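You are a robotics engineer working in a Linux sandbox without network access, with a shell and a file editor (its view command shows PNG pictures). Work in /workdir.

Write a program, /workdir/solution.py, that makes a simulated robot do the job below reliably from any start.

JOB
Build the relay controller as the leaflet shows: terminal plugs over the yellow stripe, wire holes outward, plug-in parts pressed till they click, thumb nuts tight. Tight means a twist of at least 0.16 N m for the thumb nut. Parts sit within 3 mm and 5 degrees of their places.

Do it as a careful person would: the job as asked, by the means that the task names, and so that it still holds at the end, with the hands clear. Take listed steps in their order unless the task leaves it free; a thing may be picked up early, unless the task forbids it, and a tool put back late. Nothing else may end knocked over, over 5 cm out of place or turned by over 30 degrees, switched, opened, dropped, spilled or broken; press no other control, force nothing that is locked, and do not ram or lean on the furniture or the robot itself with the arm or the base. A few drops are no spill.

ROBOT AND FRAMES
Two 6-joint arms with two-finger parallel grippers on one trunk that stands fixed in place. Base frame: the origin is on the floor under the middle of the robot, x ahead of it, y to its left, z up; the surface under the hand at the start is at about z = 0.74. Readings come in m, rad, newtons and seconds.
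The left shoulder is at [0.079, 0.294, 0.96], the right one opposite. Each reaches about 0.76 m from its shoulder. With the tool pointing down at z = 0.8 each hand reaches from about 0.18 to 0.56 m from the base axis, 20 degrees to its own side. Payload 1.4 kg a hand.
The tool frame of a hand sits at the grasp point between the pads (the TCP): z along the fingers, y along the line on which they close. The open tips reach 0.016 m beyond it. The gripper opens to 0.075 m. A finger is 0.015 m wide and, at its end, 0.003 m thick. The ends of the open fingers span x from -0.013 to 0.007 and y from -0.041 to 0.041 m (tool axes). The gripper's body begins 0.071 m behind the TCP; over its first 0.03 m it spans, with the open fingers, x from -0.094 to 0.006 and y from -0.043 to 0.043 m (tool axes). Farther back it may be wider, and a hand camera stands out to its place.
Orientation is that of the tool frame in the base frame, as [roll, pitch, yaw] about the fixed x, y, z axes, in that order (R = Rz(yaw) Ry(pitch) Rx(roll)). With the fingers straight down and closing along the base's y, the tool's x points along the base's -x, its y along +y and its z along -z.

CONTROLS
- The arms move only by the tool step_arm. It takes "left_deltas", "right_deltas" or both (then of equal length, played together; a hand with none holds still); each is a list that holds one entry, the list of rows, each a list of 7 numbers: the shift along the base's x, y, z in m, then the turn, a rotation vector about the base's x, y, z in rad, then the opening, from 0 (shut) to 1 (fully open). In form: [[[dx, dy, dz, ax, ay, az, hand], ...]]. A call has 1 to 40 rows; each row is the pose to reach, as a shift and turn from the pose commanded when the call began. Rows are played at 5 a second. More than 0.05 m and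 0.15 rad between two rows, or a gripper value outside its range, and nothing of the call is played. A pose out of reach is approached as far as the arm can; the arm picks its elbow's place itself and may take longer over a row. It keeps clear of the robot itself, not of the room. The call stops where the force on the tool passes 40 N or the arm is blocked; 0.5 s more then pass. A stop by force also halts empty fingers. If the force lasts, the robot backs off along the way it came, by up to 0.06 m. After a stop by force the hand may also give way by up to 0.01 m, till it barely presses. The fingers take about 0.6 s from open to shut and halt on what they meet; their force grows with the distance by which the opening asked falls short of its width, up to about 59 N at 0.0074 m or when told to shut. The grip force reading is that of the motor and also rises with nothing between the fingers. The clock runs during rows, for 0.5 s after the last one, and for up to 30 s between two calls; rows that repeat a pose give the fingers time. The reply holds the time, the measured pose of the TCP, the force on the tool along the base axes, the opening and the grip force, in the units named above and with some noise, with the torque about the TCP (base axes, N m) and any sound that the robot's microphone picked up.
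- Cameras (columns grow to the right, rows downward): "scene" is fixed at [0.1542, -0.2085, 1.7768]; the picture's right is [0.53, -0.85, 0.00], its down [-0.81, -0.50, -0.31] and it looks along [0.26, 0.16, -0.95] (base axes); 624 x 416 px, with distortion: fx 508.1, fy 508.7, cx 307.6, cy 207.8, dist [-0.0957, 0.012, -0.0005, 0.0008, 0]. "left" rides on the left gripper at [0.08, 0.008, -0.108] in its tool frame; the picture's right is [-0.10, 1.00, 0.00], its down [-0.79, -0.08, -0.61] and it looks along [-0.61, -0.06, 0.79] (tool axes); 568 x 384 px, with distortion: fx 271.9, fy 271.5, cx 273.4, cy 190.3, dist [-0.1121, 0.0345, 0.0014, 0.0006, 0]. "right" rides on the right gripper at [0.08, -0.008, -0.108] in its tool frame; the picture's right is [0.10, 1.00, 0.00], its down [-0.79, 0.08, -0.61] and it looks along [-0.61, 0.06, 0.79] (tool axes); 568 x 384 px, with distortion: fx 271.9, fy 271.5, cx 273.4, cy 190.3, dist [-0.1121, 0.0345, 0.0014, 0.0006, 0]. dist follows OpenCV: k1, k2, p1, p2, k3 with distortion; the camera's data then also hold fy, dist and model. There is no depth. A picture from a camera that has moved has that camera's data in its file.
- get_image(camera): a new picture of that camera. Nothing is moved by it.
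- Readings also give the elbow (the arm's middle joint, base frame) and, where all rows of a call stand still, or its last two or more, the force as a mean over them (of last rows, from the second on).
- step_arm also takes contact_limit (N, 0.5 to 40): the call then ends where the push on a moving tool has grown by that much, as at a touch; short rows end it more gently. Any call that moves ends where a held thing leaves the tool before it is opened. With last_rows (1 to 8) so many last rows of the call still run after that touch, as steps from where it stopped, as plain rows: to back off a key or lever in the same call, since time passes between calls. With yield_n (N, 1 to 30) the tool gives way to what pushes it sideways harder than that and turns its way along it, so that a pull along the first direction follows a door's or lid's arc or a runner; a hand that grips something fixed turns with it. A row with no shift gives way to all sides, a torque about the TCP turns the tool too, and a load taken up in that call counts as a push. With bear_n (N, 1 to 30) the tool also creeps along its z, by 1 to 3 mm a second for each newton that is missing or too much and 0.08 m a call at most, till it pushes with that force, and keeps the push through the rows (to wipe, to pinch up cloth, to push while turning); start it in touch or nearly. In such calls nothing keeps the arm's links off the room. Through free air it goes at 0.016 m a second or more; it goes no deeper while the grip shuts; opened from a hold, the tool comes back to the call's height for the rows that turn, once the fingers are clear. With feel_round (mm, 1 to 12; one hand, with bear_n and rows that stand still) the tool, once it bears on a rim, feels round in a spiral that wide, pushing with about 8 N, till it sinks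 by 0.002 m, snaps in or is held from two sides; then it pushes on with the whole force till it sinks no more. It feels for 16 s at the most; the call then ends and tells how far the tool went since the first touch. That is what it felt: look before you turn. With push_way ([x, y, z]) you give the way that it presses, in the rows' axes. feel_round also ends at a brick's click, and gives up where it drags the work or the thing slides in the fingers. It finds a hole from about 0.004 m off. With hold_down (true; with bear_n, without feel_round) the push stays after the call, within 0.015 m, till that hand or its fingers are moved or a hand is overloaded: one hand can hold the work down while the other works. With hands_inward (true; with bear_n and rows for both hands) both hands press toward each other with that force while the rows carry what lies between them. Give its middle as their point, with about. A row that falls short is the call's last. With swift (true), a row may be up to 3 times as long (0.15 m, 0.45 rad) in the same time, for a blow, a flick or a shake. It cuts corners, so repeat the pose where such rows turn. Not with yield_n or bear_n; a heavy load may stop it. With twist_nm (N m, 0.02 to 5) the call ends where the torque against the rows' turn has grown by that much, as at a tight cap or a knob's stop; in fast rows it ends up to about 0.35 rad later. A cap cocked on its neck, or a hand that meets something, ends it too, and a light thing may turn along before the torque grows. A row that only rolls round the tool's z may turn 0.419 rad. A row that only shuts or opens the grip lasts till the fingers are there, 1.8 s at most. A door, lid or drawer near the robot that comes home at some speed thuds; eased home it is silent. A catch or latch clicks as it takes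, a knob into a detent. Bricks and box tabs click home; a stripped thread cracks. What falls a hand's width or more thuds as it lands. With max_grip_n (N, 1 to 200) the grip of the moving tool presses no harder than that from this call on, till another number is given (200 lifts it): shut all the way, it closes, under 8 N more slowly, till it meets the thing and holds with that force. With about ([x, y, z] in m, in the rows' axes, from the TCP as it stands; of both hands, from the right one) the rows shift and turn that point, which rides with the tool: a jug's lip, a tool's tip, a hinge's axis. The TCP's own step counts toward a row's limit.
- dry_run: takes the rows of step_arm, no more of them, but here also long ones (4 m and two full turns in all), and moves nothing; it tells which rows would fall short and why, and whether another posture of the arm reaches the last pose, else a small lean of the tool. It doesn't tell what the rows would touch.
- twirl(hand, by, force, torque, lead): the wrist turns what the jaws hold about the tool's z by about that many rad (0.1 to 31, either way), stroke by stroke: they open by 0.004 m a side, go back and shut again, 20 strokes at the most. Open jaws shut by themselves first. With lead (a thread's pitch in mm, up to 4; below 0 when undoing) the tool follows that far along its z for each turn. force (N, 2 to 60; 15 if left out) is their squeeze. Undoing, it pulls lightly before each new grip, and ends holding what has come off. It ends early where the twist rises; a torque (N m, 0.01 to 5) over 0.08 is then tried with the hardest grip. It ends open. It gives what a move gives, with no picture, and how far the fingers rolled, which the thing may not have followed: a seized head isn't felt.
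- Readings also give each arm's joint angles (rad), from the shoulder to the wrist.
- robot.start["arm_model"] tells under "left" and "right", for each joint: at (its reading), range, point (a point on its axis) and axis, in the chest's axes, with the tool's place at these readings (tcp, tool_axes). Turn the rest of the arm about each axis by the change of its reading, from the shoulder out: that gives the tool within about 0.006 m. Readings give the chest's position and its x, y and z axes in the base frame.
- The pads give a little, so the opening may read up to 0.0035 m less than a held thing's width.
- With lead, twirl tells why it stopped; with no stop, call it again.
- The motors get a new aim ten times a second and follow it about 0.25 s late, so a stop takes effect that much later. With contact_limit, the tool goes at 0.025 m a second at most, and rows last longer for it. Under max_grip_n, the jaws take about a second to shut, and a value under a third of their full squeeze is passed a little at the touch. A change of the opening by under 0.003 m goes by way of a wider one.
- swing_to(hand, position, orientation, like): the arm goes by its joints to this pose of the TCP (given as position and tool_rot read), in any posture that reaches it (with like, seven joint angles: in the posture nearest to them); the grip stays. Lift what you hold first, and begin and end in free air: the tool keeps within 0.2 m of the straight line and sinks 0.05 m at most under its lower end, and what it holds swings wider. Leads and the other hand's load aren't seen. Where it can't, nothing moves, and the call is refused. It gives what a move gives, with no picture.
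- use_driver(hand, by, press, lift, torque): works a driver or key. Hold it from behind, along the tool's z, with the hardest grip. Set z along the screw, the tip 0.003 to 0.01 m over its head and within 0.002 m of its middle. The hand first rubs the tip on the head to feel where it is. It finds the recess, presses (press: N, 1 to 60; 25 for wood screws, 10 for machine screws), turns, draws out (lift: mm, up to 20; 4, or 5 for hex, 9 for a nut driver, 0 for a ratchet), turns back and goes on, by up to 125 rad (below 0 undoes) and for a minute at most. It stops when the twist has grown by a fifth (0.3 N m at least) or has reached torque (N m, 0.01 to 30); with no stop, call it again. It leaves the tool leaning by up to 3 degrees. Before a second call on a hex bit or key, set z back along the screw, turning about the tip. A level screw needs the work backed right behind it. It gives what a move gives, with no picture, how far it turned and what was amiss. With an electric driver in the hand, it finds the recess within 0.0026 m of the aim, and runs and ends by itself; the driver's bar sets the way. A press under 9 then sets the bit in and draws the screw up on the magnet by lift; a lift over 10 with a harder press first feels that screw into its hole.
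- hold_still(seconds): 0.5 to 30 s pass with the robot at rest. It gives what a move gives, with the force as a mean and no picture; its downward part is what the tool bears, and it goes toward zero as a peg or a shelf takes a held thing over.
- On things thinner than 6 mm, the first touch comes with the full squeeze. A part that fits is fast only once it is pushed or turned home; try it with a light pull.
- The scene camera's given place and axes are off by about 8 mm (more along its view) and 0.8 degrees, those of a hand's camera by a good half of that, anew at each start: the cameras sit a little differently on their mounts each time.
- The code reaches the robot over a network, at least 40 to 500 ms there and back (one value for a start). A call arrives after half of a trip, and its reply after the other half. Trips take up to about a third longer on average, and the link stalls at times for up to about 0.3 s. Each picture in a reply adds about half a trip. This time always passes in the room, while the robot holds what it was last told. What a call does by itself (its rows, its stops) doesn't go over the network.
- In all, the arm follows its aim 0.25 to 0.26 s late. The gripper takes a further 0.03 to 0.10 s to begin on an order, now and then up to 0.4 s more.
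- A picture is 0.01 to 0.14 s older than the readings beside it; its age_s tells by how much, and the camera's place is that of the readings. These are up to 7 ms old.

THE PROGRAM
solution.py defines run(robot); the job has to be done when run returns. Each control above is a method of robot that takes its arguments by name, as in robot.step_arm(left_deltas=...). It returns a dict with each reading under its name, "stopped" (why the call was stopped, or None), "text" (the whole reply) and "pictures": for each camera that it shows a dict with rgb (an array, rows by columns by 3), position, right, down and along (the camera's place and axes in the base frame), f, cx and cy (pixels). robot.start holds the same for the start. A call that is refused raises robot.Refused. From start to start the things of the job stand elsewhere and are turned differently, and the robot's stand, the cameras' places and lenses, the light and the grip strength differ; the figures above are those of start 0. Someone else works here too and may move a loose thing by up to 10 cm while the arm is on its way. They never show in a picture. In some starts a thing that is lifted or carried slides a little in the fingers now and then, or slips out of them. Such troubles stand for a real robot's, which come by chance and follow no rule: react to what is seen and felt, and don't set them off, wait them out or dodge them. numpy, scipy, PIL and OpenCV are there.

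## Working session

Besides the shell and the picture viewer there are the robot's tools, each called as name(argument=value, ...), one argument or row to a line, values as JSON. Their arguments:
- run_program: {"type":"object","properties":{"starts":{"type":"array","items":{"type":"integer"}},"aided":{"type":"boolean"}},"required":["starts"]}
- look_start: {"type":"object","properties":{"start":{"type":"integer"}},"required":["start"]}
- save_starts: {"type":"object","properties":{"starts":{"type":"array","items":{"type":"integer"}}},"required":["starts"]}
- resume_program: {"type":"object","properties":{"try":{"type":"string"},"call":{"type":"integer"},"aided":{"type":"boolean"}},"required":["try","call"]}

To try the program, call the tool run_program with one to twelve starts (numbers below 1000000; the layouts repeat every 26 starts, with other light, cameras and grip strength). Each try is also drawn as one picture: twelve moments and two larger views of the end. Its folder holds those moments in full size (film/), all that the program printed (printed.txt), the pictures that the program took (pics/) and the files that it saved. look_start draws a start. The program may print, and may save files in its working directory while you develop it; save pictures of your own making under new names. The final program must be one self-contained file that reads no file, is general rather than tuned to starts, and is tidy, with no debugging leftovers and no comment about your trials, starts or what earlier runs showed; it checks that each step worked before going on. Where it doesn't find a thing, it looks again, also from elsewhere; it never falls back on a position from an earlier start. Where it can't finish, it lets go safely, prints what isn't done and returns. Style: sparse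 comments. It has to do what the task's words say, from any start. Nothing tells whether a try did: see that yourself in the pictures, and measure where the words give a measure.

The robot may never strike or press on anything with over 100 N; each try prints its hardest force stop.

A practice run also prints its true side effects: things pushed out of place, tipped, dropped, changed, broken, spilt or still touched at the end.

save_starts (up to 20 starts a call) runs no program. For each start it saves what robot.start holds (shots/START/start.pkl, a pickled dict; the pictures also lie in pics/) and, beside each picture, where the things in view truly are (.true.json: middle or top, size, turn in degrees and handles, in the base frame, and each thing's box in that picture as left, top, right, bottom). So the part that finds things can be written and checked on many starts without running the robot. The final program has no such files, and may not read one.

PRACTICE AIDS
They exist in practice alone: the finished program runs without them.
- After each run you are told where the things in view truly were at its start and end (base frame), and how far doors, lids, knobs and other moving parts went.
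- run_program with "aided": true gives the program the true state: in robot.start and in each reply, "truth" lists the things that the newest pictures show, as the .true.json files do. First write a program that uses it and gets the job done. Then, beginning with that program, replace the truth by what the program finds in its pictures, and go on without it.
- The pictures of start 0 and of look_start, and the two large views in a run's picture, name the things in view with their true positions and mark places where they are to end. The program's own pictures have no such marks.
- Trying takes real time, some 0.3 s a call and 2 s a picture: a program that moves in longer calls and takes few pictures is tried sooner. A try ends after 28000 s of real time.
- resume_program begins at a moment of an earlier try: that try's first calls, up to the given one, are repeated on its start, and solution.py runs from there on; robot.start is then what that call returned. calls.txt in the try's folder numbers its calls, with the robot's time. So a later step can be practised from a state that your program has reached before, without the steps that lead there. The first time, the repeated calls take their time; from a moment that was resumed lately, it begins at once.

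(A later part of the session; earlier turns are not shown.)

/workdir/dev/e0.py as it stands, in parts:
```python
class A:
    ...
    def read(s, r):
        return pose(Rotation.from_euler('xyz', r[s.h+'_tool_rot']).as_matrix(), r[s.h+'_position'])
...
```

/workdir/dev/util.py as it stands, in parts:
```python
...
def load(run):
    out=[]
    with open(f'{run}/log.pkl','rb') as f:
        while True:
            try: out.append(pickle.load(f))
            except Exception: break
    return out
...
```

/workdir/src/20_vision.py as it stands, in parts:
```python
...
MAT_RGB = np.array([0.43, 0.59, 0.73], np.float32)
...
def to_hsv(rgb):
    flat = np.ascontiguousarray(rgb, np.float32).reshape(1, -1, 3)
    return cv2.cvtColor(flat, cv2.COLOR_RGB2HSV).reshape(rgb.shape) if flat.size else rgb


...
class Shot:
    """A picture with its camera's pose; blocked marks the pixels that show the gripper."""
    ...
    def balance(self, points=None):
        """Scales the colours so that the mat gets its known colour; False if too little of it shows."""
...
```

View /workdir/runs/026_start1051/film.png

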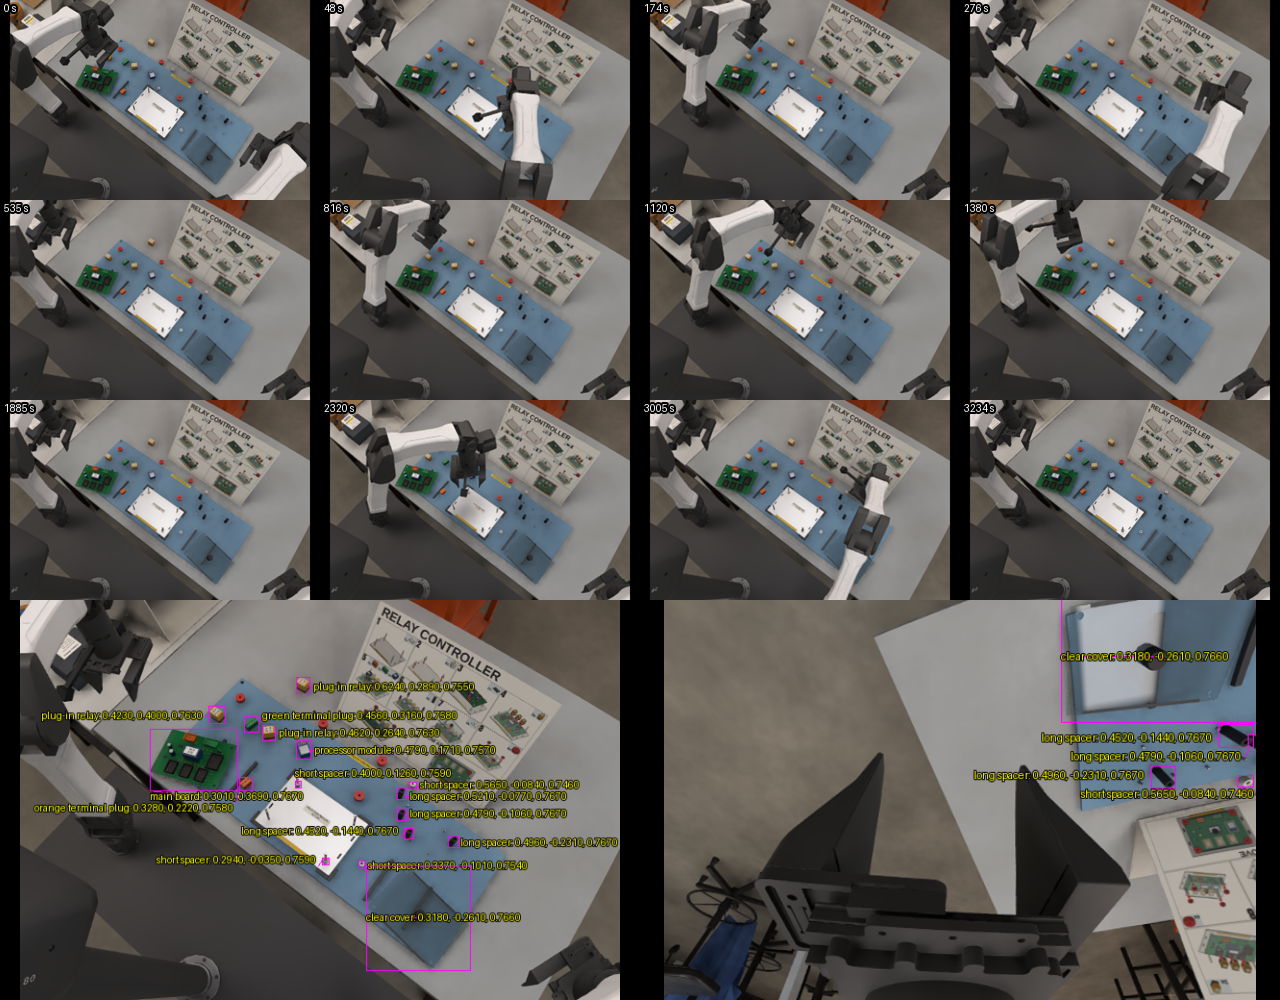

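```bash
cd /workdir; ls; ls runs | tail -15; ls shots | tail; cat t58.py; cat src/35_calib.py
```

```text
bak
cache
dev
e21.py
e22.py
e23.py
ed.py
final.sh
mont.py
pics
runs
shots
show.py
sm.py
solution.py
src
start0
t1.py
t10.py
t11.py
t12.py
t13.py
t14.py
t2.py
t20.py
t21.py
t22.py
t23.py
t24.py
t25.py
t26.py
t27.py
t28.py
t29.py
t3.py
t30.py
t31.py
t32.py
t33.py
t34.py
t35.py
t36.py
t37.py
t38.py
t4.py
t40.py
t41.py
t42.py
t43.py
t44.py
t45.py
t46.py
t47.py
t48.py
t49.py
t5.py
t50.py
t51.py
t52.py
t53.py
t54.py
t55.py
t56.py
t57.py
t58.py
t59.py
t6.py
t60.py
t61.py
t62.py
t63.py
t64.py
t65.py
t7.py
t8.py
t9.py
unused.py
v
023_start1032
025_start1025
025_start1027
026_start1044
026_start1047
026_start1048
026_start1050
026_start1051
026_start1053
026_start1054
026_start1055
026_start1057
026_start1059
026_start1060
026_start1065
23
24
25
3
4
5
6
7
8
9
# offline replay of the camera calibration of a final-build run, from its pictures
exec(open('dev/lib.py').read())
import json,sys,os,pickle
def pic(f):
    j=json.load(open(f[:-3]+'json')); j['rgb']=cv2.imread(f)[:,:,::-1].copy(); return j
FW={w:Fingers(w*MM) for w in list(range(0,62,2))+[75]}
def width_of(p,cam):
    s=Shot(p); s.gain=cam.gain; s.T=cam.mount
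    sc={w:Matches(s,F,np.eye(4),2).weight.sum() for w,F in FW.items()}
    return max(sc,key=sc.get)*MM
def replay2(d,upto,hands=HANDS,board_from=10**9,verbose=True):
    fs=sorted(glob.glob(d+'/pics/*.png'),key=lambda f:int(os.path.basename(f).split('_')[0]))
    P={c:pic(f'{d}/pics/000_{c}.png') for c in('scene',*HANDS)}
    site=find_site(P); out={}
    ref=load('runs/021_start195')[0][2]
    for h in hands:
        nominal=inv(rd(ref,h))@Shot(dict(ref['pictures'][h],rgb=P[h]['rgb'])).T
        st=f'shots/{d.split("start")[1]}/start.pkl'
        if os.path.exists(st):
            S=pickle.load(open(st,'rb')); nominal=inv(rd(S,h))@Shot(S['pictures'][h]).T
        cam=HandCamera(Calibration(h,site),nominal); cam.find_mount(P[h])
        for f in fs:
            k=int(os.path.basename(f).split('_')[0])
            if not f.endswith(h+'.png') or k>upto: continue
            p=pic(f); q=inverse(h,Shot(p).T@inv(nominal)); w=width_of(p,cam) if k>66 else .075
            pred=cam.calibration.tool(q); n=len(cam.calibration.records); sd=np.sqrt(np.diag(cam.calibration.doubt_at(q)))
            s=cam.locate(p,q,w,[(FIXTURE,np.eye(4))]+[(BOARD.shape,shift(0,0,BOARD_Z))]*(k>=board_from),[])
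            s.pred=pred; s.q=q; s.w=w; s.cam=cam; s.hand=h; out[k if k else -HANDS.index(h)]=s
            if verbose: print(k,h,'w%.0f'%(w*1e3),'share %.2f'%s.share,fmt(s.tool),'innov',mmdeg(offset_of(s.tool,pred)).round(1),'sd',mmdeg(sd)[:3].round(1),'L'*(len(cam.calibration.records)>n))
    return out
if __name__=='__main__':
    replay2('runs/'+sys.argv[1],int(sys.argv[2]),sys.argv[3].split(','),int(sys.argv[4]))


# ---------------------------------------------------------------- calibration

def match_mat(shot, guess, reach, turns):
    """The mat's pose, near the guess, that best explains the blue in a picture, and how well it does."""
    cell = 0.005
    xs, ys = np.arange(-0.15, 0.26, cell), np.arange(-0.44, 0.44, cell)
    X, Y = np.meshgrid(xs, ys, indexing="ij")
    pattern = np.where((X > -0.094) & (X < 0.204) & (abs(Y) < 0.388) & ((abs(X) > 0.075) | (abs(Y) > 0.106)), 1, -1)
    n = round(reach / cell)
    X, Y = np.meshgrid(*(a[0] + cell * np.arange(-n, len(a) + n) for a in (xs, ys)), indexing="ij")
    best = (-np.inf, guess)
    for angle in turns:
        T = guess @ turn(2, angle)
        uv = shot.project(apply(T, np.stack([X, Y, 0 * X], -1)))
        hsv = to_hsv(shot.colours(uv))
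        evidence = (likeness(hsv, "mat") - 0.5 * likeness(hsv, "pale")) * shot.shows(uv)
        score = cv2.matchTemplate(np.float32(evidence), np.float32(pattern), cv2.TM_CCORR) / pattern.size
        i, j = np.unravel_index(score.argmax(), score.shape)
        if score[i, j] > best[0]:
            best = (score[i, j], T @ shift((i - n) * cell, (j - n) * cell, 0))
    return best[1], best[0]


def find_site(pictures):
    """The mat's pose in the base frame, from the first camera that shows it well."""
    for camera in ("scene", *HANDS):
        shot = Shot(pictures[camera])
        shot.balance()
        site, score = match_mat(shot, shift(0.38, 0, 0.74 - TABLE_Z), 0.25, np.arange(-10, 11, 2) * DEG)
        if score > 0.2:
            return site
    raise Mishap("no camera shows the mat")


def gravity_torques(hand, q):
    frames = joint_frames(hand, q)
    places = [f[..., :3, 3] for f in frames]
    weights = [(1, 14.4, (places[1] + places[2]) / 2), (2, 9.6, (places[2] + places[3]) / 2),
               (3, 4.6, (places[3] + places[4]) / 2 + 0.03 * frames[3][..., :3, 2]),
               (5, 10.8, places[5] + 0.064 * frames[5][..., :3, 0])]
    torques = np.zeros(np.shape(q))
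    for j in range(1, 5):
        arm = sum(w * (p - places[j]) for k, w, p in weights if k >= j)
        axis = frames[j][..., :3, JOINT_AXES[j]]
        torques[..., j] = arm[..., 0] * axis[..., 1] - arm[..., 1] * axis[..., 0]
    return torques


class Calibration:
    """Where the tool truly is, in the mat's frame, for given motor angles; learnt from the hand's pictures.

    The unknowns are the errors of the arm's foot and of its tool, the joints' offsets and their sag."""

    PRIOR = np.r_[np.zeros(18), 0, 0.001, 0, 0.008, 0.008, 0]
    DOUBT = np.r_[0.02, 0.02, 0.006, 0.015, 0.015, 0.03, [0.002] * 3, [0.006] * 3, [0.03] * 6,
                  1e-6, 0.002, 0.003, 0.006, 0.006, 1e-6]
    PLAY = np.array([2.2, 1.2, 1.2, 1.5, 1.5, 1.5]) * 1e-3

    def __init__(self, hand, site):
        self.hand, self.site = hand, site
        self.x, self.doubt = self.PRIOR.copy(), np.diag(self.DOUBT ** 2)
        self.records = []

    def foot(self, x):
        at = pose(p=shoulder(self.hand))
        return inv(self.site) @ at @ nudge(x[:6]) @ inv(at)

    def bend(self, x, torques):
        return x[12:18] + x[18:] * torques + 0.0015 * np.tanh(torques / 0.05)

    def tool(self, q, x=None, torques=None):
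        x = self.x if x is None else x
        torques = gravity_torques(self.hand, q) if torques is None else torques
        return self.foot(x) @ forward(self.hand, q + self.bend(x, torques)) @ nudge(x[6:12])

    def joints(self, T):
        q = inverse(self.hand, inv(self.foot(self.x)) @ T @ inv(nudge(self.x[6:12])))
        return q - self.bend(self.x, gravity_torques(self.hand, q))

    def slopes(self, q):
        torques = gravity_torques(self.hand, q)
        T = self.tool(q, self.x, torques)
        moves = [offset_of(self.tool(q, self.x + step, torques), T) for step in 1e-6 * np.eye(24)]
        return T, np.stack(moves, -1) / 1e-6

    def joint_slopes(self, q):
        return offset_of(self.tool(q + 1e-6 * np.eye(6)), self.tool(q)).T / 1e-6

    def scatter(self, q):
        J = self.joint_slopes(q) * self.PLAY
        return J @ J.T + spread(0.0002, 0.0005)

    def doubt_at(self, q):
        J = self.slopes(q)[1]
        return J @ self.doubt @ J.T + self.scatter(q)

    def learn(self, q, T, info):
        """Takes in a measured tool pose, unless a posture like it is on record."""
        if any(abs(q - known).max() < 0.12 for known, _, _ in self.records):
            return
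        weight = np.linalg.solve(np.eye(6) + info @ self.scatter(q), info)
        self.records = self.records[-79:] + [(q, T, weight)]
        qs, poses, weights = map(np.array, zip(*self.records))
        prior = np.diag(self.DOUBT ** -2.0)
        for _ in range(3 if len(qs) < 6 else 1):
            predicted, J = self.slopes(qs)
            miss = offset_of(predicted, poses)
            strain = np.einsum("ni,nij,nj->n", miss, weights, miss) * (len(qs) >= 6)
            JW = np.einsum("nip,nij,n->pnj", J, weights, 1 / (1 + strain / 40)).reshape(24, -1)
            self.doubt = np.linalg.inv(JW @ J.reshape(-1, 24) + prior)
            self.x = self.x - self.doubt @ (JW @ miss.ravel() + prior @ (self.x - self.PRIOR))


def lever(arm):
    """Maps a shift and turn about one point to the same about a point this far from it."""
    A = np.eye(6)
    A[:3, 3:] = np.cross(np.eye(3), arm).T
    return A


class HandCamera:
    def __init__(self, calibration, mount):
        self.calibration, self.nominal, self.mount = calibration, mount, mount
        self.gain = np.full(3, 1 / 255, np.float32)

    def find_mount(self, picture):
        """Finds how the camera sits on the hand from a picture of the open fingers."""
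        shot = Shot(picture)
        shot.balance()
        fingers = [(Fingers(FULL_OPENING), np.eye(4))]
        starts = [self.nominal @ nudge(np.r_[step, 0, 0, 0]) for step in 0.005 * np.r_[[0 * EX], np.eye(3), -np.eye(3)]]
        fits = [fit_camera(shot_at(shot, start), fingers, (24, 12, 6, 3), spread(0.006, 0.004)) for start in starts]
        rough = pose(self.nominal[:3, :3], max(fits, key=lambda fit: fit[2])[0][:3, 3])
        self.mount = fit_camera(shot_at(shot, rough), fingers, (5, 3, 2, 1.5), spread(0.01, 0.008))[0]

    def locate(self, picture, q, width, scenery, others, trim=np.eye(4)):
        """The picture as a Shot whose pose is fitted to the scenery in it, if enough of that shows."""
        calibration, shot = self.calibration, Shot(picture)
        tool = calibration.tool(q)
        shot.T = tool @ self.mount
        shot.blocked = gripper_mask(shot, self.mount, width)
        if not shot.balance(MAT_POINTS):
            shot.gain = self.gain
        self.gain = shot.gain
        to_camera = lever(shot.eye - tool[:3, 3])
        doubt = to_camera @ calibration.doubt_at(q) @ to_camera.T
        blur = shot.focal[0] * np.sqrt(np.trace(doubt[:3, :3]) / 0.2 ** 2 + np.trace(doubt[3:, 3:]))
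        reaches = [r for r in (30, 18, 10, 6) if r < 2.2 * blur] + [4, 2]
        if not calibration.records:
            shot.T = inv(match_mat(shot, np.eye(4), 0.08, np.arange(-8, 9, 2) * DEG)[0]) @ shot.T
        camera, info, shot.share = fit_camera(shot, scenery, reaches, 2 * doubt, others, 1.3 * reaches[0])
        shot.sure = shot.share > 0.35
        if shot.sure:
            shot.T = camera
            calibration.learn(q, camera @ inv(self.mount), to_camera.T @ info @ to_camera)
        else:
            shot.T = tool @ trim @ self.mount
        shot.tool = shot.T @ inv(self.mount)
        return shot
```

```bash
cd /workdir; cat src/20_vision.py; ls runs/026_start1051/pics | head -80
```

```text
# ---------------------------------------------------------------- colours

GAMMA = 2.0
MAT_RGB = np.array([0.43, 0.59, 0.73], np.float32)
# Soft bounds of hue (degrees), saturation and value, once the picture is balanced on the mat.
COLOURS = {
    "mat": ((192, 199, 213, 219), (0.16, 0.27, 0.55, 0.68), (0.25, 0.42, 9, 10)),
    "pale": (None, (-1, 0, 0.17, 0.3), (0.27, 0.42, 9, 10)),
    "white": (None, (-1, 0, 0.15, 0.3), (0.55, 0.72, 9, 10)),
    "nylon": (None, (-1, 0, 0.15, 0.28), (0.22, 0.36, 9, 10)),
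    "metal": (None, (-1, 0, 0.25, 0.45), (-2, -1, 9, 10)),
    "black": (None, (-2, -1, 2, 3), (-1, 0, 0.13, 0.25)),
    "dark": (None, (-1, 0, 0.5, 0.85), (-1, 0, 0.36, 0.55)),
    "red": ((-28, -15, 6, 12), (0.3, 0.45, 1, 2), (0.12, 0.22, 9, 10)),
    "orange": ((8, 14, 27, 33), (0.25, 0.42, 1, 2), (0.14, 0.25, 9, 10)),
    "amber": ((28, 34, 54, 66), (0.18, 0.34, 1, 2), (0.16, 0.28, 9, 10)),
    "green": ((85, 110, 160, 178), (0.1, 0.24, 1, 2), (0.08, 0.16, 9, 10)),
    "navy": ((211, 218, 240, 258), (0.3, 0.45, 1, 2), (0.1, 0.2, 9, 10)),
    "any": (None, (-2, -1, 2, 3), (-2, -1, 9, 10)),
}
COLOUR_NAMES = list(COLOURS)


def likeness(hsv, colour):
    hue, sat, val = COLOURS[colour]
    band = (0, 1, 1, 0)
    out = np.interp(hsv[..., 1], sat, band) * np.interp(hsv[..., 2], val, band)
    if hue:
        out *= np.interp(wrap(hsv[..., 0] - hue[1], 360) + hue[1], hue, band)
    return out


def to_hsv(rgb):
    flat = np.ascontiguousarray(rgb, np.float32).reshape(1, -1, 3)
    return cv2.cvtColor(flat, cv2.COLOR_RGB2HSV).reshape(rgb.shape) if flat.size else rgb


def likeness_each(hsv, colour_ids):
    out = np.zeros(hsv.shape[:-1])
    for c in np.unique(colour_ids):
        out[colour_ids == c] = likeness(hsv[colour_ids == c], COLOUR_NAMES[c])
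    return out


def backdrop(image, size):
    """The image without the bright spots that are shorter than this in every direction."""
    diagonal = np.eye(size, dtype=np.uint8)
    lines = (diagonal, diagonal[::-1].copy(), np.ones((1, size), np.uint8), np.ones((size, 1), np.uint8))
    return np.max([cv2.morphologyEx(image, cv2.MORPH_OPEN, line) for line in lines], 0)


# ---------------------------------------------------------------- shapes

def box(xs, ys, zs, colour, outside="any", weight=1.0):
    """A block between bounds in mm; a single number stands for that far to both sides."""
    bounds = np.array([(-b, b) if np.isscalar(b) else sorted(b) for b in (xs, ys, zs)], float) * MM
    return dict(middle=bounds.mean(1), half=np.diff(bounds)[:, 0] / 2, axis=-1,
                colour=colour, outside=outside, weight=weight)


def rod(x, y, radius, zs, colour, outside="any", weight=1.0):
    return dict(box((x - radius, x + radius), (y - radius, y + radius), zs, colour, outside, weight), axis=2)


class Shape:
    """Blocks and rods with sample points along their edges; flat ones are markings."""

    def __init__(self, solids, spacing):
        self.middle, self.half, self.axis, self.weight = (
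            np.array([s[key] for s in solids]) for key in ("middle", "half", "axis", "weight"))
        self.colour, self.outside = (
            np.array([COLOUR_NAMES.index(s[key]) for s in solids]) for key in ("colour", "outside"))
        self.thick = self.half.min(1) > 0
        self.low, self.high = (self.middle - self.half).min(0), (self.middle + self.half).max(0)
        rows = [(i, *row) for i in range(len(solids)) if self.weight[i] > 0 for row in self.edge_rows(i, spacing * MM)]
        self.owner, self.at, self.along, self.side_a, self.side_b, self.curved = map(np.array, zip(*rows))
        self.centre, self.size = (self.low + self.high) / 2, self.high - self.low
        self.corners = np.array(list(itertools.product(*zip(self.low, self.high))))

    def hull(self, i, grow):
        return self.middle[i] + np.array(list(itertools.product((1, -1), repeat=3))) * (self.half[i] + grow)

    def facing(self, i):
        k = np.argmin(self.half[i])
        return np.eye(3)[k] * (1 if self.middle[i, k] >= 0 else -1)

    def edge_rows(self, i, spacing):
        half, axis, eye = self.half[i], self.axis[i], np.eye(3)

        def stations(k):
            n = max(1, round(2 * half[k] / spacing))
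            return (2 * np.arange(n) + 1) / n - 1 if half[k] > 0 else []

        def ends(k):
            return (-1, 1) if half[k] > 0 else (self.facing(i)[k],)

        if axis < 0:
            for k in range(3):
                a, b = (k + 1) % 3, (k + 2) % 3
                for t, sa, sb in itertools.product(stations(k), ends(a), ends(b)):
                    yield t * eye[k] + sa * eye[a] + sb * eye[b], eye[k], sa * eye[a], sb * eye[b], 0
            return
        a, b = eye[(axis + 1) % 3], eye[(axis + 2) % 3]
        n = max(8, round(2 * np.pi * (half @ a) / spacing))
        for angle, end in itertools.product(np.arange(n) * 2 * np.pi / n, ends(axis)):
            out = np.cos(angle) * a + np.sin(angle) * b
            yield out + end * eye[axis], np.cross(eye[axis], out), end * eye[axis], out, 0
        for t, side in itertools.product(stations(axis), (-1, 1)):
            yield t * eye[axis], eye[axis], a, a, side

    def entry(self, eye, rays, grow, solids):
        """For each ray and each of these solids, the share of the ray after which it enters; inf for a miss."""
        middle, half, axis = self.middle[solids], self.half[solids] + grow, self.axis[solids]
        origin, way = (eye - middle) / half, rays[:, None] / half + 1e-12
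        t1, t2 = (-1 - origin) / way, (1 - origin) / way
        near, far = np.minimum(t1, t2).max(-1), np.maximum(t1, t2).min(-1)
        for i in np.flatnonzero(axis >= 0):
            o, w = np.delete(origin[i], axis[i]), np.delete(way[:, i], axis[i], 1)
            a, b = (w * w).sum(1), w @ o
            root = np.sqrt(np.maximum(b * b - a * (o @ o - 1), 0))
            near[:, i], far[:, i] = np.maximum(near[:, i], (-b - root) / a), np.minimum(far[:, i], (root - b) / a)
        return np.where((near < far) & (far > 0), near, np.inf)

    def hides(self, eye, points, grow=0.0):
        rays = points - eye
        return self.entry(eye, rays, grow, self.thick).min(1, initial=np.inf) < 1 - (0.0007 + 2 * grow) / norm(rays)

    def edges(self, eye):
        """The visible edge samples: solid, point, direction, outward side, whether on the solid's outline."""
        at, a, b = self.at.copy(), self.side_a.copy(), self.side_b.copy()
        middle, half = self.middle[self.owner], self.half[self.owner]
        c = self.curved != 0
        a[c] = b[c] = unit(np.cross(self.along[c], eye - middle[c])) * self.curved[c, None]
        at[c] += a[c]
        points = middle + at * half
        view = unit(eye - points)
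        cos_a, cos_b = (a * view).sum(1), (b * view).sum(1)
        flat = ~self.thick[self.owner]
        face = np.where((np.abs(a) * half).sum(1) == 0, cos_a, cos_b)
        seen = np.where(flat, face > 0.2, c | (np.maximum(cos_a, cos_b) > 0.05))
        outline = flat | c | (np.minimum(cos_a, cos_b) <= 0)
        seen &= outline | (np.minimum(cos_a, cos_b) > 0.15)
        out = (a + b) * (half > 0)
        k = np.flatnonzero(seen)
        k = k[~self.hides(eye, points[k])]
        return self.owner[k], points[k], self.along[k], out[k], outline[k]


class Paint:
    """Sample points on a shape's surface, with the colour that each should show."""

    def __init__(self, shape, spacing):
        rows = [(i, *row) for i in range(len(shape.half)) for row in self.patches(shape, i, spacing * MM)]
        owner, points, normals, areas = map(np.array, zip(*rows))
        keep = shape.colour[owner] != COLOUR_NAMES.index("any")
        for i, (middle, half, axis) in enumerate(zip(shape.middle, shape.half, shape.axis)):
            at = (points + 0.1 * MM * normals - middle) / (half + (0 if shape.thick[i] else 0.7 * MM))
            inside = (abs(at).max(1) < 1) & (axis < 0 or norm(np.delete(at, axis, 1)) < 1)
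            keep &= ~inside | (owner == i) | (~shape.thick[i] & (owner > i))
        self.points, self.normals, self.areas = points[keep], normals[keep], areas[keep]
        self.colours = shape.colour[owner[keep]]
        self.marks = (~shape.thick & (shape.outside != COLOUR_NAMES.index("any")))[owner[keep]]

    @staticmethod
    def patches(shape, i, spacing):
        middle, half, axis, eye = shape.middle[i], shape.half[i], shape.axis[i], np.eye(3)
        n = np.maximum(1, np.rint(2 * half / spacing)).astype(int)
        stations, step = [(2 * np.arange(m) + 1) / m - 1 for m in n], 2 * half / n
        for normal in (np.r_[eye, -eye] if shape.thick[i] else [shape.facing(i)]):
            k = np.argmax(abs(normal))
            a, b = (k + 1) % 3, (k + 2) % 3
            for u, v in itertools.product(stations[a], stations[b]):
                if axis < 0 or (k == axis and u * u + v * v < 0.9):
                    yield middle + (normal + u * eye[a] + v * eye[b]) * half, normal, step[a] * step[b]
        if axis >= 0 and shape.thick[i]:
            a, b = (axis + 1) % 3, (axis + 2) % 3
            for angle, t in itertools.product(np.arange(3 * n[a]) * 2 * np.pi / (3 * n[a]), stations[axis]):
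                normal = np.cos(angle) * eye[a] + np.sin(angle) * eye[b]
                yield middle + (normal + t * eye[axis]) * half, normal, step[a] * step[axis]

    def score(self, shots, poses, others=()):
        """For each pose, the area in pixels with the right colour, and all the area in view."""
        world = self.points @ np.swapaxes(poses[:, :3, :3], 1, 2) + poses[:, None, :3, 3]
        normals = self.normals @ np.swapaxes(poses[:, :3, :3], 1, 2)
        areas = self.areas * np.where(self.marks, 0.2, 1)
        telling = (self.colours != COLOUR_NAMES.index("nylon")) | (normals[..., 2] > 0.5)
        right, seen = np.zeros((2, len(poses)))
        for shot in shots:
            view = shot.eye - world
            distance = norm(view)
            facing = (view * normals).sum(-1) / distance
            i, k = np.nonzero((facing > 0.15) & telling)
            uv = shot.project(world[i, k])
            area = areas[k] * facing[i, k] * (shot.focal[0] / distance[i, k]) ** 2 * shot.sees(world[i, k], others, uv)
            seen += np.bincount(i, area, len(poses))
            for colour in np.unique(self.colours):
                m = self.colours[k] == colour
                right += np.bincount(i[m], area[m] * shot.like(COLOUR_NAMES[colour], uv[m]), len(poses))
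        return right, seen

    def contrast(self, shots, T, others=()):
        """How clearly the markings in view differ from the faces that bear them; below 0 if they don't."""
        world, normals = apply(T, self.points), self.normals @ T[:3, :3].T
        total = weight = 0
        for shot in shots:
            view = shot.eye - world
            facing = (unit(view) * normals).sum(1)
            seen, rgb = (facing > 0.3) & shot.sees(world, others), shot.colours(shot.project(world))
            alike = 0.4 + 0.6 * likeness_each(to_hsv(rgb), self.colours)
            for normal in np.unique(self.normals[self.marks & seen], axis=0):
                face = seen & (self.normals @ normal > 0.99)
                mark, plain = face & self.marks, face & ~self.marks
                if plain.sum() >= 3:
                    ground = np.median(rgb[plain], 0)
                    area = (self.areas * facing * (shot.focal[0] / norm(view)) ** 2)[mark].sum()
                    differs = np.minimum(norm(rgb[mark] - ground) / (0.05 + ground.max()), 0.5)
                    total += area * ((differs * alike[mark]).mean() - 0.11)
                    weight += area
        return total / (weight + 10)

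    def rating(self, shots, T, others=()):
        right, seen = self.score(shots, T[None], others)
        return right[0] / (seen[0] + 20) * (1 + 1.5 * self.contrast(shots, T, others))


# ---------------------------------------------------------------- pictures

class Shot:
    """A picture with its camera's pose; blocked marks the pixels that show the gripper."""

    def __init__(self, picture):
        self.raw = picture["rgb"]
        self.gain = np.full(3, 1 / 255, np.float32)
        self.focal = np.array([picture["f"], picture.get("fy", picture["f"])])
        self.centre = np.array([picture["cx"], picture["cy"]])
        self.dist = np.array(picture.get("dist", np.zeros(5)), float)
        axes = np.column_stack([picture["right"], picture["down"], picture["along"]])
        self.T = pose(Rotation.from_matrix(axes).as_matrix(), picture["position"])
        self.blocked = np.zeros(self.raw.shape[:2], bool)
        self.layers = {}

    @property
    def eye(self):
        return self.T[:3, 3]

    def pixels(self, local):
        xy = local[..., :2] / np.maximum(local[..., 2:], 1e-3)
        r2 = np.minimum((xy ** 2).sum(-1, keepdims=True), 4)
        k1, k2, p1, p2, k3 = self.dist
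        skew = 2 * xy * (xy @ [p2, p1])[..., None] + r2 * [p2, p1]
        return (xy * (1 + r2 * (k1 + r2 * (k2 + r2 * k3))) + np.clip(skew, -1, 1)) * self.focal + self.centre

    def project(self, points):
        return self.pixels(apply(inv(self.T), points))

    def shows(self, uv, border=3):
        h, w = self.blocked.shape
        u, v = np.rint(uv[..., 0]).astype(int), np.rint(uv[..., 1]).astype(int)
        inside = (u >= border) & (u < w - border) & (v >= border) & (v < h - border)
        return inside & ~self.blocked[v.clip(0, h - 1), u.clip(0, w - 1)]

    def sees(self, points, others=(), uv=None):
        seen = self.shows(self.project(points) if uv is None else uv)
        for shape, T in others:
            ray, gap = unit(points[seen] - self.eye), apply(T, shape.centre) - self.eye
            near = seen.copy()
            near[seen] = gap @ gap - (ray @ gap) ** 2 < shape.size @ shape.size / 4
            if near.any():
                back = inv(T)
                seen[near] = ~shape.hides(apply(back, self.eye), apply(back, points[near]), 0.0007)
        return seen

    def without(self, hulls):
        """The same picture with these convex bodies blocked."""
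        mask = np.uint8(self.blocked)
        for hull in hulls:
            local = apply(inv(self.T), (hull[:, None] + hull).reshape(-1, 3) / 2)
            local = local[local[:, 2] > 0.5 * norm(local[:, :2])]
            if len(local) > 2:
                cv2.fillConvexPoly(mask, cv2.convexHull(np.int32(np.rint(self.pixels(local)))), 1)
        view = copy.copy(self)
        view.blocked = mask > 0
        return view

    def like(self, colour, uv):
        if colour not in self.layers:
            self.layers[colour] = np.uint8(255 * self.layer(colour))
        h, w = self.blocked.shape
        u, v = np.rint(uv[..., 0]).astype(int), np.rint(uv[..., 1]).astype(int)
        return self.layers[colour][v.clip(0, h - 1), u.clip(0, w - 1)] / 255

    def layer(self, colour):
        hsv = self.hsv()
        layer = likeness(hsv, colour)
        if colour == "nylon":
            # Nylon has the table's colour, so it also has to stand out from what is round it.
            grey = hsv[..., 2] * (1 - hsv[..., 1])
            size = 2 * round(0.012 * self.focal[0] / max(self.eye[2], 0.12)) + 3
            layer *= np.interp(grey / (backdrop(grey, size) + 0.03), (1.0, 1.25), (0, 1))
        return layer

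    def colours(self, uv):
        grid = np.float32(uv).reshape(len(uv), -1, 2)
        found = cv2.remap(self.raw, grid, None, cv2.INTER_LINEAR, borderMode=cv2.BORDER_REPLICATE)
        return found.reshape(uv.shape[:-1] + (3,)) * self.gain

    def hsv(self):
        return to_hsv(cv2.GaussianBlur(self.raw, (0, 0), 0.6) * self.gain)

    def balance(self, points=None):
        """Scales the colours so that the mat gets its known colour; False if too little of it shows."""
        if points is None:
            rgb = self.raw[::4, ::4].reshape(-1, 3).astype(np.float32)
        else:
            uv = self.project(points)
            rgb = (self.colours(uv) / self.gain)[self.shows(uv)]
        hue, sat, val = to_hsv(rgb).T
        blue = (abs(hue - 208) < 22) & (sat > 0.22) & (sat < 0.65) & (val > 50)
        if blue.sum() < 25:
            return False
        self.gain = MAT_RGB / np.median(rgb[blue], 0)
        return True


class Matches:
    """Edge samples of a shape, each paired with the edge that the picture shows across it."""

    def __init__(self, shot, shape, T, reach, others=()):
        self.shot = shot
        owner, points, along, out, outline = shape.edges(apply(inv(T), shot.eye))
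        world = apply(T, points)
        uv = shot.project(world)
        tangent = unit(shot.project(world + 1e-4 * along @ T[:3, :3].T) - uv)
        normal = tangent[:, ::-1] * [1, -1]
        normal *= np.sign(((shot.project(world + 1e-4 * out @ T[:3, :3].T) - uv) * normal).sum(1))[:, None]
        keep = shot.sees(world, others, uv)
        self.owner, self.points, self.normal, self.outline, uv, tangent = (
            a[keep] for a in (owner, points, normal, outline, uv, tangent))
        self.worth = shape.weight[self.owner] * np.where(self.outline, 1, 0.5)
        self.target, self.weight = uv, np.zeros(len(uv))
        if len(uv):
            self.search(shape, uv, tangent, reach)

    def search(self, shape, uv, tangent, reach):
        steps = np.arange(-np.ceil(reach) - 3, np.ceil(reach) + 4)
        line = uv[:, None] + steps[:, None] * self.normal[:, None]
        rgb = sum(self.shot.colours(line + t * tangent[:, None]) for t in (-1, 0, 1)) / 3
        slope = norm(rgb[:, 2:] - rgb[:, :-2])
        before, here, after = slope[:, 1:-3], slope[:, 2:-2], slope[:, 3:-1]
        hsv = to_hsv(rgb)
        inner = likeness_each(hsv, shape.colour[self.owner])
        outer = likeness_each(hsv, np.where(self.outline, shape.outside[self.owner], shape.colour[self.owner]))
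        fit = np.maximum(inner[:, 1:-5], inner[:, 2:-4]) * np.maximum(outer[:, 5:-1], outer[:, 6:])
        fit *= 1 - 0.5 * inner[:, 6:] * self.outline[:, None]
        contrast = here / (0.15 + rgb[:, 3:-3].max(-1))
        quality = fit * contrast ** 2 / (contrast ** 2 + 0.01) * (here >= before) * (here > after)
        quality *= self.shot.shows(line[:, 3:-3])
        best = np.argmax(quality * np.exp(-0.7 * (steps[3:-3] / reach) ** 2), 1)
        k = np.arange(len(uv)), best
        light = rgb[k[0][:, None], best[:, None] + np.arange(1, 6)] ** GAMMA
        before, here, after = norm(light[:, 2:] - light[:, :-2]).T
        peak = np.clip(0.5 * (after - before) / np.maximum(2 * here - after - before, 1e-6), -1, 1)
        offset = steps[3:-3][best] + peak
        self.weight = np.where(quality[k] > 0.1, np.minimum(1.5 * quality[k], 1), 0) * self.worth
        self.target = uv + np.where(self.weight > 0, offset, 0)[:, None] * self.normal

    def misses(self, T, camera=None):
        local = apply(inv(self.shot.T if camera is None else camera) @ T, self.points)
        return ((self.shot.pixels(local) - self.target) * self.normal).sum(1)

    def slopes(self, T, about, camera=None):
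        """How the misses grow as the shape shifts and turns about a point, in base axes."""
        back = inv(self.shot.T if camera is None else camera)
        world = apply(T, self.points)
        local = apply(back, world)
        moved = self.shot.pixels(local[:, None] + 1e-5 * back[:3, :3].T) - self.shot.pixels(local)[:, None]
        grad = (moved * self.normal[:, None]).sum(-1) / 1e-5
        return np.c_[grad, np.cross(world - about, grad)]

    def support(self, T, camera=None):
        return (self.weight * np.exp(-0.5 * self.misses(T, camera) ** 2)).sum()


def robust(misses, scale):
    return 1 / (1 + (misses / scale) ** 2) ** 2


def spread(shifts, turns):
    return np.diag(np.r_[np.broadcast_to(shifts, 3), np.broadcast_to(turns, 3)] ** 2)


def fit_camera(shot, scenery, reaches, doubt, others=(), least=5):
    """Fits a camera's pose to shapes at known poses.

    Gives the pose, the information that the picture holds on it, and the share of the edges found."""
    start = camera = shot.T
    prior = np.linalg.inv(doubt)
    for reach in reaches:
        found = [(Matches(shot_at(shot, camera), shape, T, reach, [*others, *(o for o in scenery if o[1] is not T)]), T)
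                 for shape, T in scenery]
        for _ in range(3):
            J = -np.vstack([m.slopes(T, camera[:3, 3], camera) for m, T in found])
            misses = np.concatenate([m.misses(T, camera) for m, T in found])
            w = np.concatenate([m.weight for m, _ in found]) * robust(misses, 0.5 + 0.35 * reach)
            info = J.T @ (J * w[:, None])
            pull = J.T @ (w * misses) + prior @ offset_of(camera, start)
            camera = moved_by(camera, -np.linalg.solve(info + prior, pull))
    matched = sum(m.support(T, camera) for m, T in found)
    return camera, info, matched / (sum(m.worth.sum() for m, _ in found) + least)


def fit_pose(shots, shape, T, reaches, doubt, others=()):
    """Fits a shape's pose to the edges in the pictures; gives it with the share of the edges found."""
    to_centre = pose(p=shape.centre)
    start, pull = T @ to_centre, np.linalg.inv(doubt)
    for reach in reaches:
        found = [Matches(shot, shape, T, reach, others) for shot in shots]
        for _ in range(2):
            centre = T @ to_centre
            J = np.vstack([m.slopes(T, centre[:3, 3]) for m in found])
            misses = np.concatenate([m.misses(T) for m in found])
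            w = np.concatenate([m.weight for m in found]) * robust(misses, 0.5 + 0.35 * reach)
            step = np.linalg.solve(J.T @ (J * w[:, None]) + pull, J.T @ (w * misses) + pull @ offset_of(centre, start))
            T = moved_by(centre, -step) @ inv(to_centre)
    return T, sum(m.support(T) for m in found) / (sum(m.worth.sum() for m in found) + 5)


def shot_at(shot, camera):
    view = copy.copy(shot)
    view.T = camera
    return view
000_left.json
000_left.png
000_right.json
000_right.png
000_scene.json
000_scene.png
009_left.json
009_left.png
012_left.json
012_left.png
016_left.json
016_left.png
019_left.json
019_left.png
023_left.json
023_left.png
026_left.json
026_left.png
029_left.json
029_left.png
033_left.json
033_left.png
040_right.json
040_right.png
043_right.json
043_right.png
046_right.json
046_right.png
050_right.json
050_right.png
053_right.json
053_right.png
057_right.json
057_right.png
060_right.json
060_right.png
063_right.json
063_right.png
067_right.json
067_right.png
071_right.json
071_right.png
078_left.json
078_left.png
082_left.json
082_left.png
085_left.json
085_left.png
089_left.json
089_left.png
096_right.json
096_right.png
1001_right.json
1001_right.png
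1004_right.json
1004_right.png
1007_right.json
1007_right.png
100_right.json
100_right.png
1013_left.json
1013_left.png
1016_left.json
1016_left.png
1019_left.json
1019_left.png
1022_left.json
1022_left.png
1025_left.json
1025_left.png
1028_left.json
1028_left.png
1031_left.json
1031_left.png
1034_left.json
1034_left.png
1038_left.json
1038_left.png
1041_left.json
1041_left.png
```

save_starts(
  starts=[1051],
)

```text
shots/1051: start.pkl, pics/000_scene.true.json, pics/000_right.true.json, pics/000_left.true.json
```

```bash
cd /workdir; python3 - <<'E'
import cv2,numpy as np
d='runs/026_start1051/pics/'
ims=[cv2.imread(d+n+'.png') for n in ['000_right','040_right','043_right','057_right','063_right','000_left']]
cv2.imwrite('v/a.png',np.vstack([np.hstack(ims[:3]),np.hstack(ims[3:])]))
E
```

```text
(no output)
```

View /workdir/v/a.png

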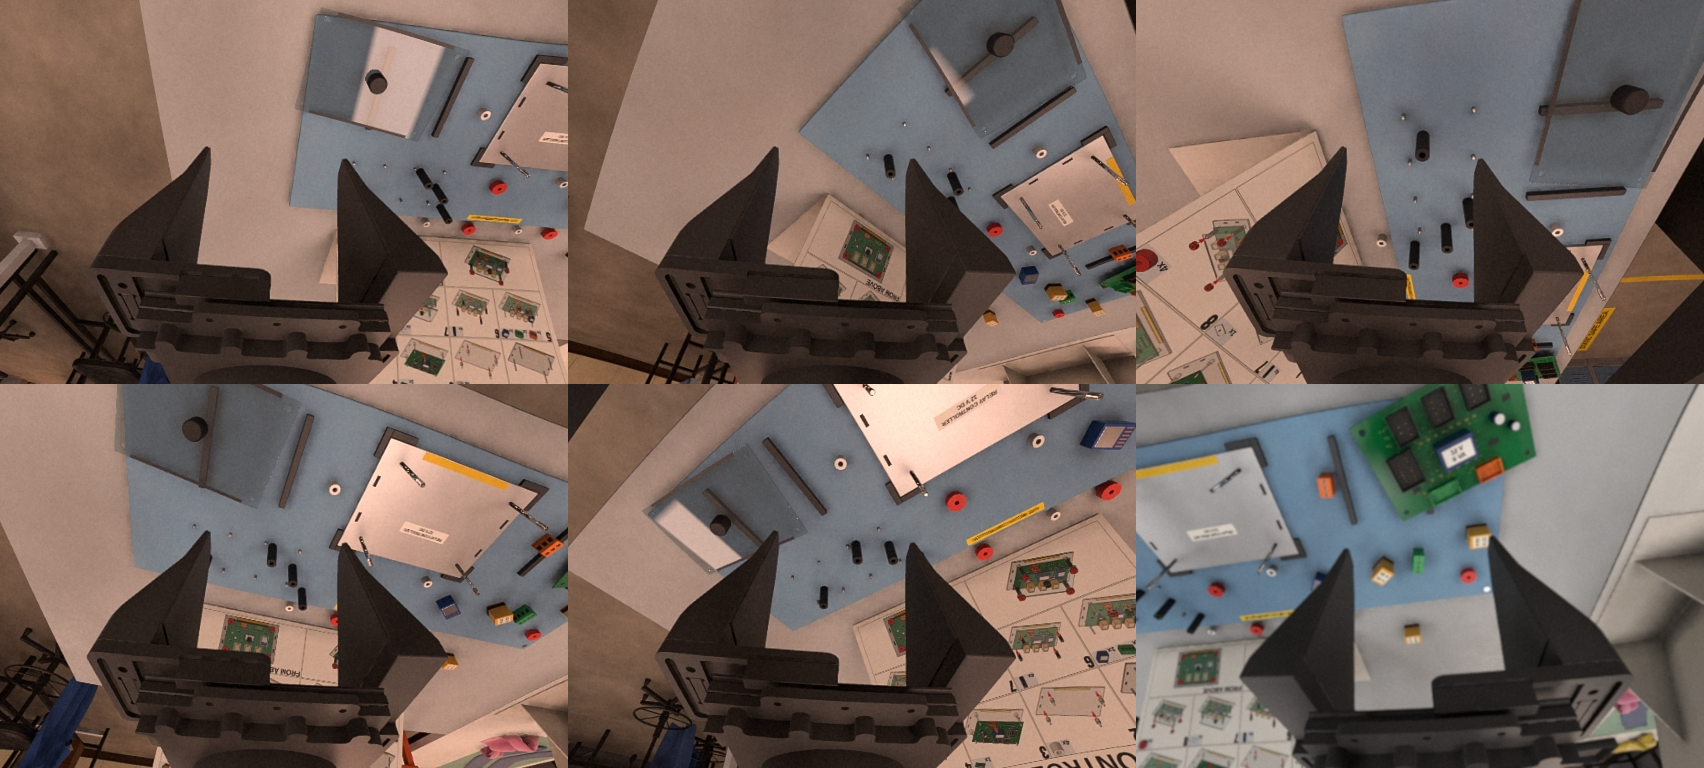

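```bash
cd /workdir; cat > t66.py <<'E'
exec(open('dev/lib.py').read())
import json,sys,os
def pic(f):
    j=json.load(open(f[:-3]+'json')); j['rgb']=cv2.imread(f)[:,:,::-1].copy(); return j
im=cv2.imread('runs/026_start1051/pics/000_right.png')[:,:,::-1].astype(np.float32)
for n,(a,b) in dict(mat=(150,320),table=(100,230)).items():
    c=np.median(im[a-8:a+8,b-8:b+8].reshape(-1,3),0); print(n,c,to_hsv(c[None]))
rows=[]
for d in sorted(glob.glob('runs/02[0-6]_start*')+glob.glob('runs/01[5-9]_start*')):
    for c in ('scene','left','right'):
        f=f'{d}/pics/000_{c}.png'
        if not os.path.exists(f): continue
        s=Shot(pic(f)); ok=s.balance()
        m=MAT_RGB/s.gain
        rgb=s.raw[::4,::4].reshape(-1,3).astype(np.float32)
        med=np.median(rgb[rgb.max(1)>np.percentile(rgb.max(1),50)]/rgb[rgb.max(1)>np.percentile(rgb.max(1),50)][:,1:2],0)
        rows.append((to_hsv(m[None].astype(np.float32))[0],d,c,ok,med))
rows.sort(key=lambda r:r[0][1])
for r in rows[:12]+rows[-6:]: print(r[0].round(2),*r[1:4],r[4].round(2))
H=np.array([r[0] for r in rows]); print(len(rows),np.percentile(H,[1,5,50,95,99],axis=0).round(2))
E
python3 t66.py; grep -n "balance\|\.gain" src/*.py; grep -n "MAT_POINTS" src/*.py
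```

```text
mat [131. 134. 140.] [[220.     0.06 140.  ]]
table [171. 139. 124.] [[ 19.15   0.27 171.  ]]
[201.82   0.24 138.  ] runs/021_start195 left True [1.06 1.   0.92]
[201.08   0.24 154.  ] runs/021_start197 right True [1.04 1.   0.94]
[208.12   0.24 133.  ] runs/019_start151 right True [1.08 1.   0.97]
[207.69   0.25 159.  ] runs/021_start202 left True [1.08 1.   0.95]
[204.88   0.25 166.  ] runs/026_start1059 left True [1.07 1.   0.95]
[202.29   0.25 141.  ] runs/015_start20 left True [1.06 1.   0.92]
[205.26   0.25 152.  ] runs/026_start1059 right True [1.06 1.   0.96]
[200.     0.25 119.  ] runs/020_start175 left True [1.04 1.   0.92]
[210.     0.25 166.  ] runs/015_start1 left True [1.08 1.   0.98]
[206.84   0.25 150.  ] runs/026_start1059 scene True [1.07 1.   0.95]
[199.02   0.25 161.  ] runs/023_start1029 right True [1.01 1.   0.94]
[208.5    0.26 155.  ] runs/022_start1020 right True [1.06 1.   0.99]
[210.    0.4 174. ] runs/015_start25 left True [0.95 1.   1.08]
[210.    0.4 164. ] runs/015_start18 right True [0.94 1.   1.07]
[211.53   0.4  146.  ] runs/015_start4 right True [0.94 1.   1.07]
[208.     0.41 186.15] runs/026_start1051 right False [1.23 1.   0.89]
[208.47   0.44 135.  ] runs/020_start164 right True [0.9  1.   1.07]
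[205.5    0.44 180.  ] runs/019_start132 scene True [0.88 1.   1.05]
258 [[201.14   0.24 114.57]
 [202.66   0.26 122.85]
 [206.84   0.33 152.  ]
 [210.63   0.39 186.02]
 [212.42   0.41 201.16]]
src/20_vision.py:7:# Soft bounds of hue (degrees), saturation and value, once the picture is balanced on the mat.
src/20_vision.py:235:        self.gain = np.full(3, 1 / 255, np.float32)
src/20_vision.py:307:        return found.reshape(uv.shape[:-1] + (3,)) * self.gain
src/20_vision.py:310:        return to_hsv(cv2.GaussianBlur(self.raw, (0, 0), 0.6) * self.gain)
src/20_vision.py:312:    def balance(self, points=None):
src/20_vision.py:318:            rgb = (self.colours(uv) / self.gain)[self.shows(uv)]
src/20_vision.py:323:        self.gain = MAT_RGB / np.median(rgb[blue], 0)
src/35_calib.py:30:        shot.balance()
src/35_calib.py:126:        self.gain = np.full(3, 1 / 255, np.float32)
src/35_calib.py:131:        shot.balance()
src/35_calib.py:144:        if not shot.balance(MAT_POINTS):
src/35_calib.py:145:            shot.gain = self.gain
src/35_calib.py:146:        self.gain = shot.gain
src/30_models.py:37:MAT_POINTS = np.array([(x, y, 0) for x in range(-85, 200, 15) for y in range(-375, 380, 15)
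src/35_calib.py:144:        if not shot.balance(MAT_POINTS):
```

save_starts(
  starts=[3001,3002,3003,3004,3005,3006,3007,3008,3009,3010,3011,3012,3013,3014,3015,3016,3017,3018,3019,3020],
)

```text
shots/3001: start.pkl, pics/000_scene.true.json, pics/000_right.true.json, pics/000_left.true.json
shots/3002: start.pkl, pics/000_scene.true.json, pics/000_right.true.json, pics/000_left.true.json
shots/3003: start.pkl, pics/000_scene.true.json, pics/000_right.true.json, pics/000_left.true.json
shots/3004: start.pkl, pics/000_scene.true.json, pics/000_right.true.json, pics/000_left.true.json
shots/3005: start.pkl, pics/000_scene.true.json, pics/000_right.true.json, pics/000_left.true.json
shots/3006: start.pkl, pics/000_scene.true.json, pics/000_right.true.json, pics/000_left.true.json
shots/3007: start.pkl, pics/000_scene.true.json, pics/000_right.true.json, pics/000_left.true.json
shots/3008: start.pkl, pics/000_scene.true.json, pics/000_right.true.json, pics/000_left.true.json
shots/3009: start.pkl, pics/000_scene.true.json, pics/000_right.true.json, pics/000_left.true.json
shots/3010: start.pkl, pics/000_scene.true.json, pics/000_right.true.json, pics/000_left.true.json
shots/3011: start.pkl, pics/000_scene.true.json, pics/000_right.true.json, pics/000_left.true.json
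shots/3012: start.pkl, pics/000_scene.true.json, pics/000_right.true.json, pics/000_left.true.json
shots/3013: start.pkl, pics/000_scene.true.json, pics/000_right.true.json, pics/000_left.true.json
shots/3014: start.pkl, pics/000_scene.true.json, pics/000_right.true.json, pics/000_left.true.json
shots/3015: start.pkl, pics/000_scene.true.json, pics/000_right.true.json, pics/000_left.true.json
shots/3016: start.pkl, pics/000_scene.true.json, pics/000_right.true.json, pics/000_left.true.json
shots/3017: start.pkl, pics/000_scene.true.json, pics/000_right.true.json, pics/000_left.true.json
shots/3018: start.pkl, pics/000_scene.true.json, pics/000_right.true.json, pics/000_left.true.json
shots/3019: start.pkl, pics/000_scene.true.json, pics/000_right.true.json, pics/000_left.true.json
shots/3020: start.pkl, pics/000_scene.true.json, pics/000_right.true.json, pics/000_left.true.json
```

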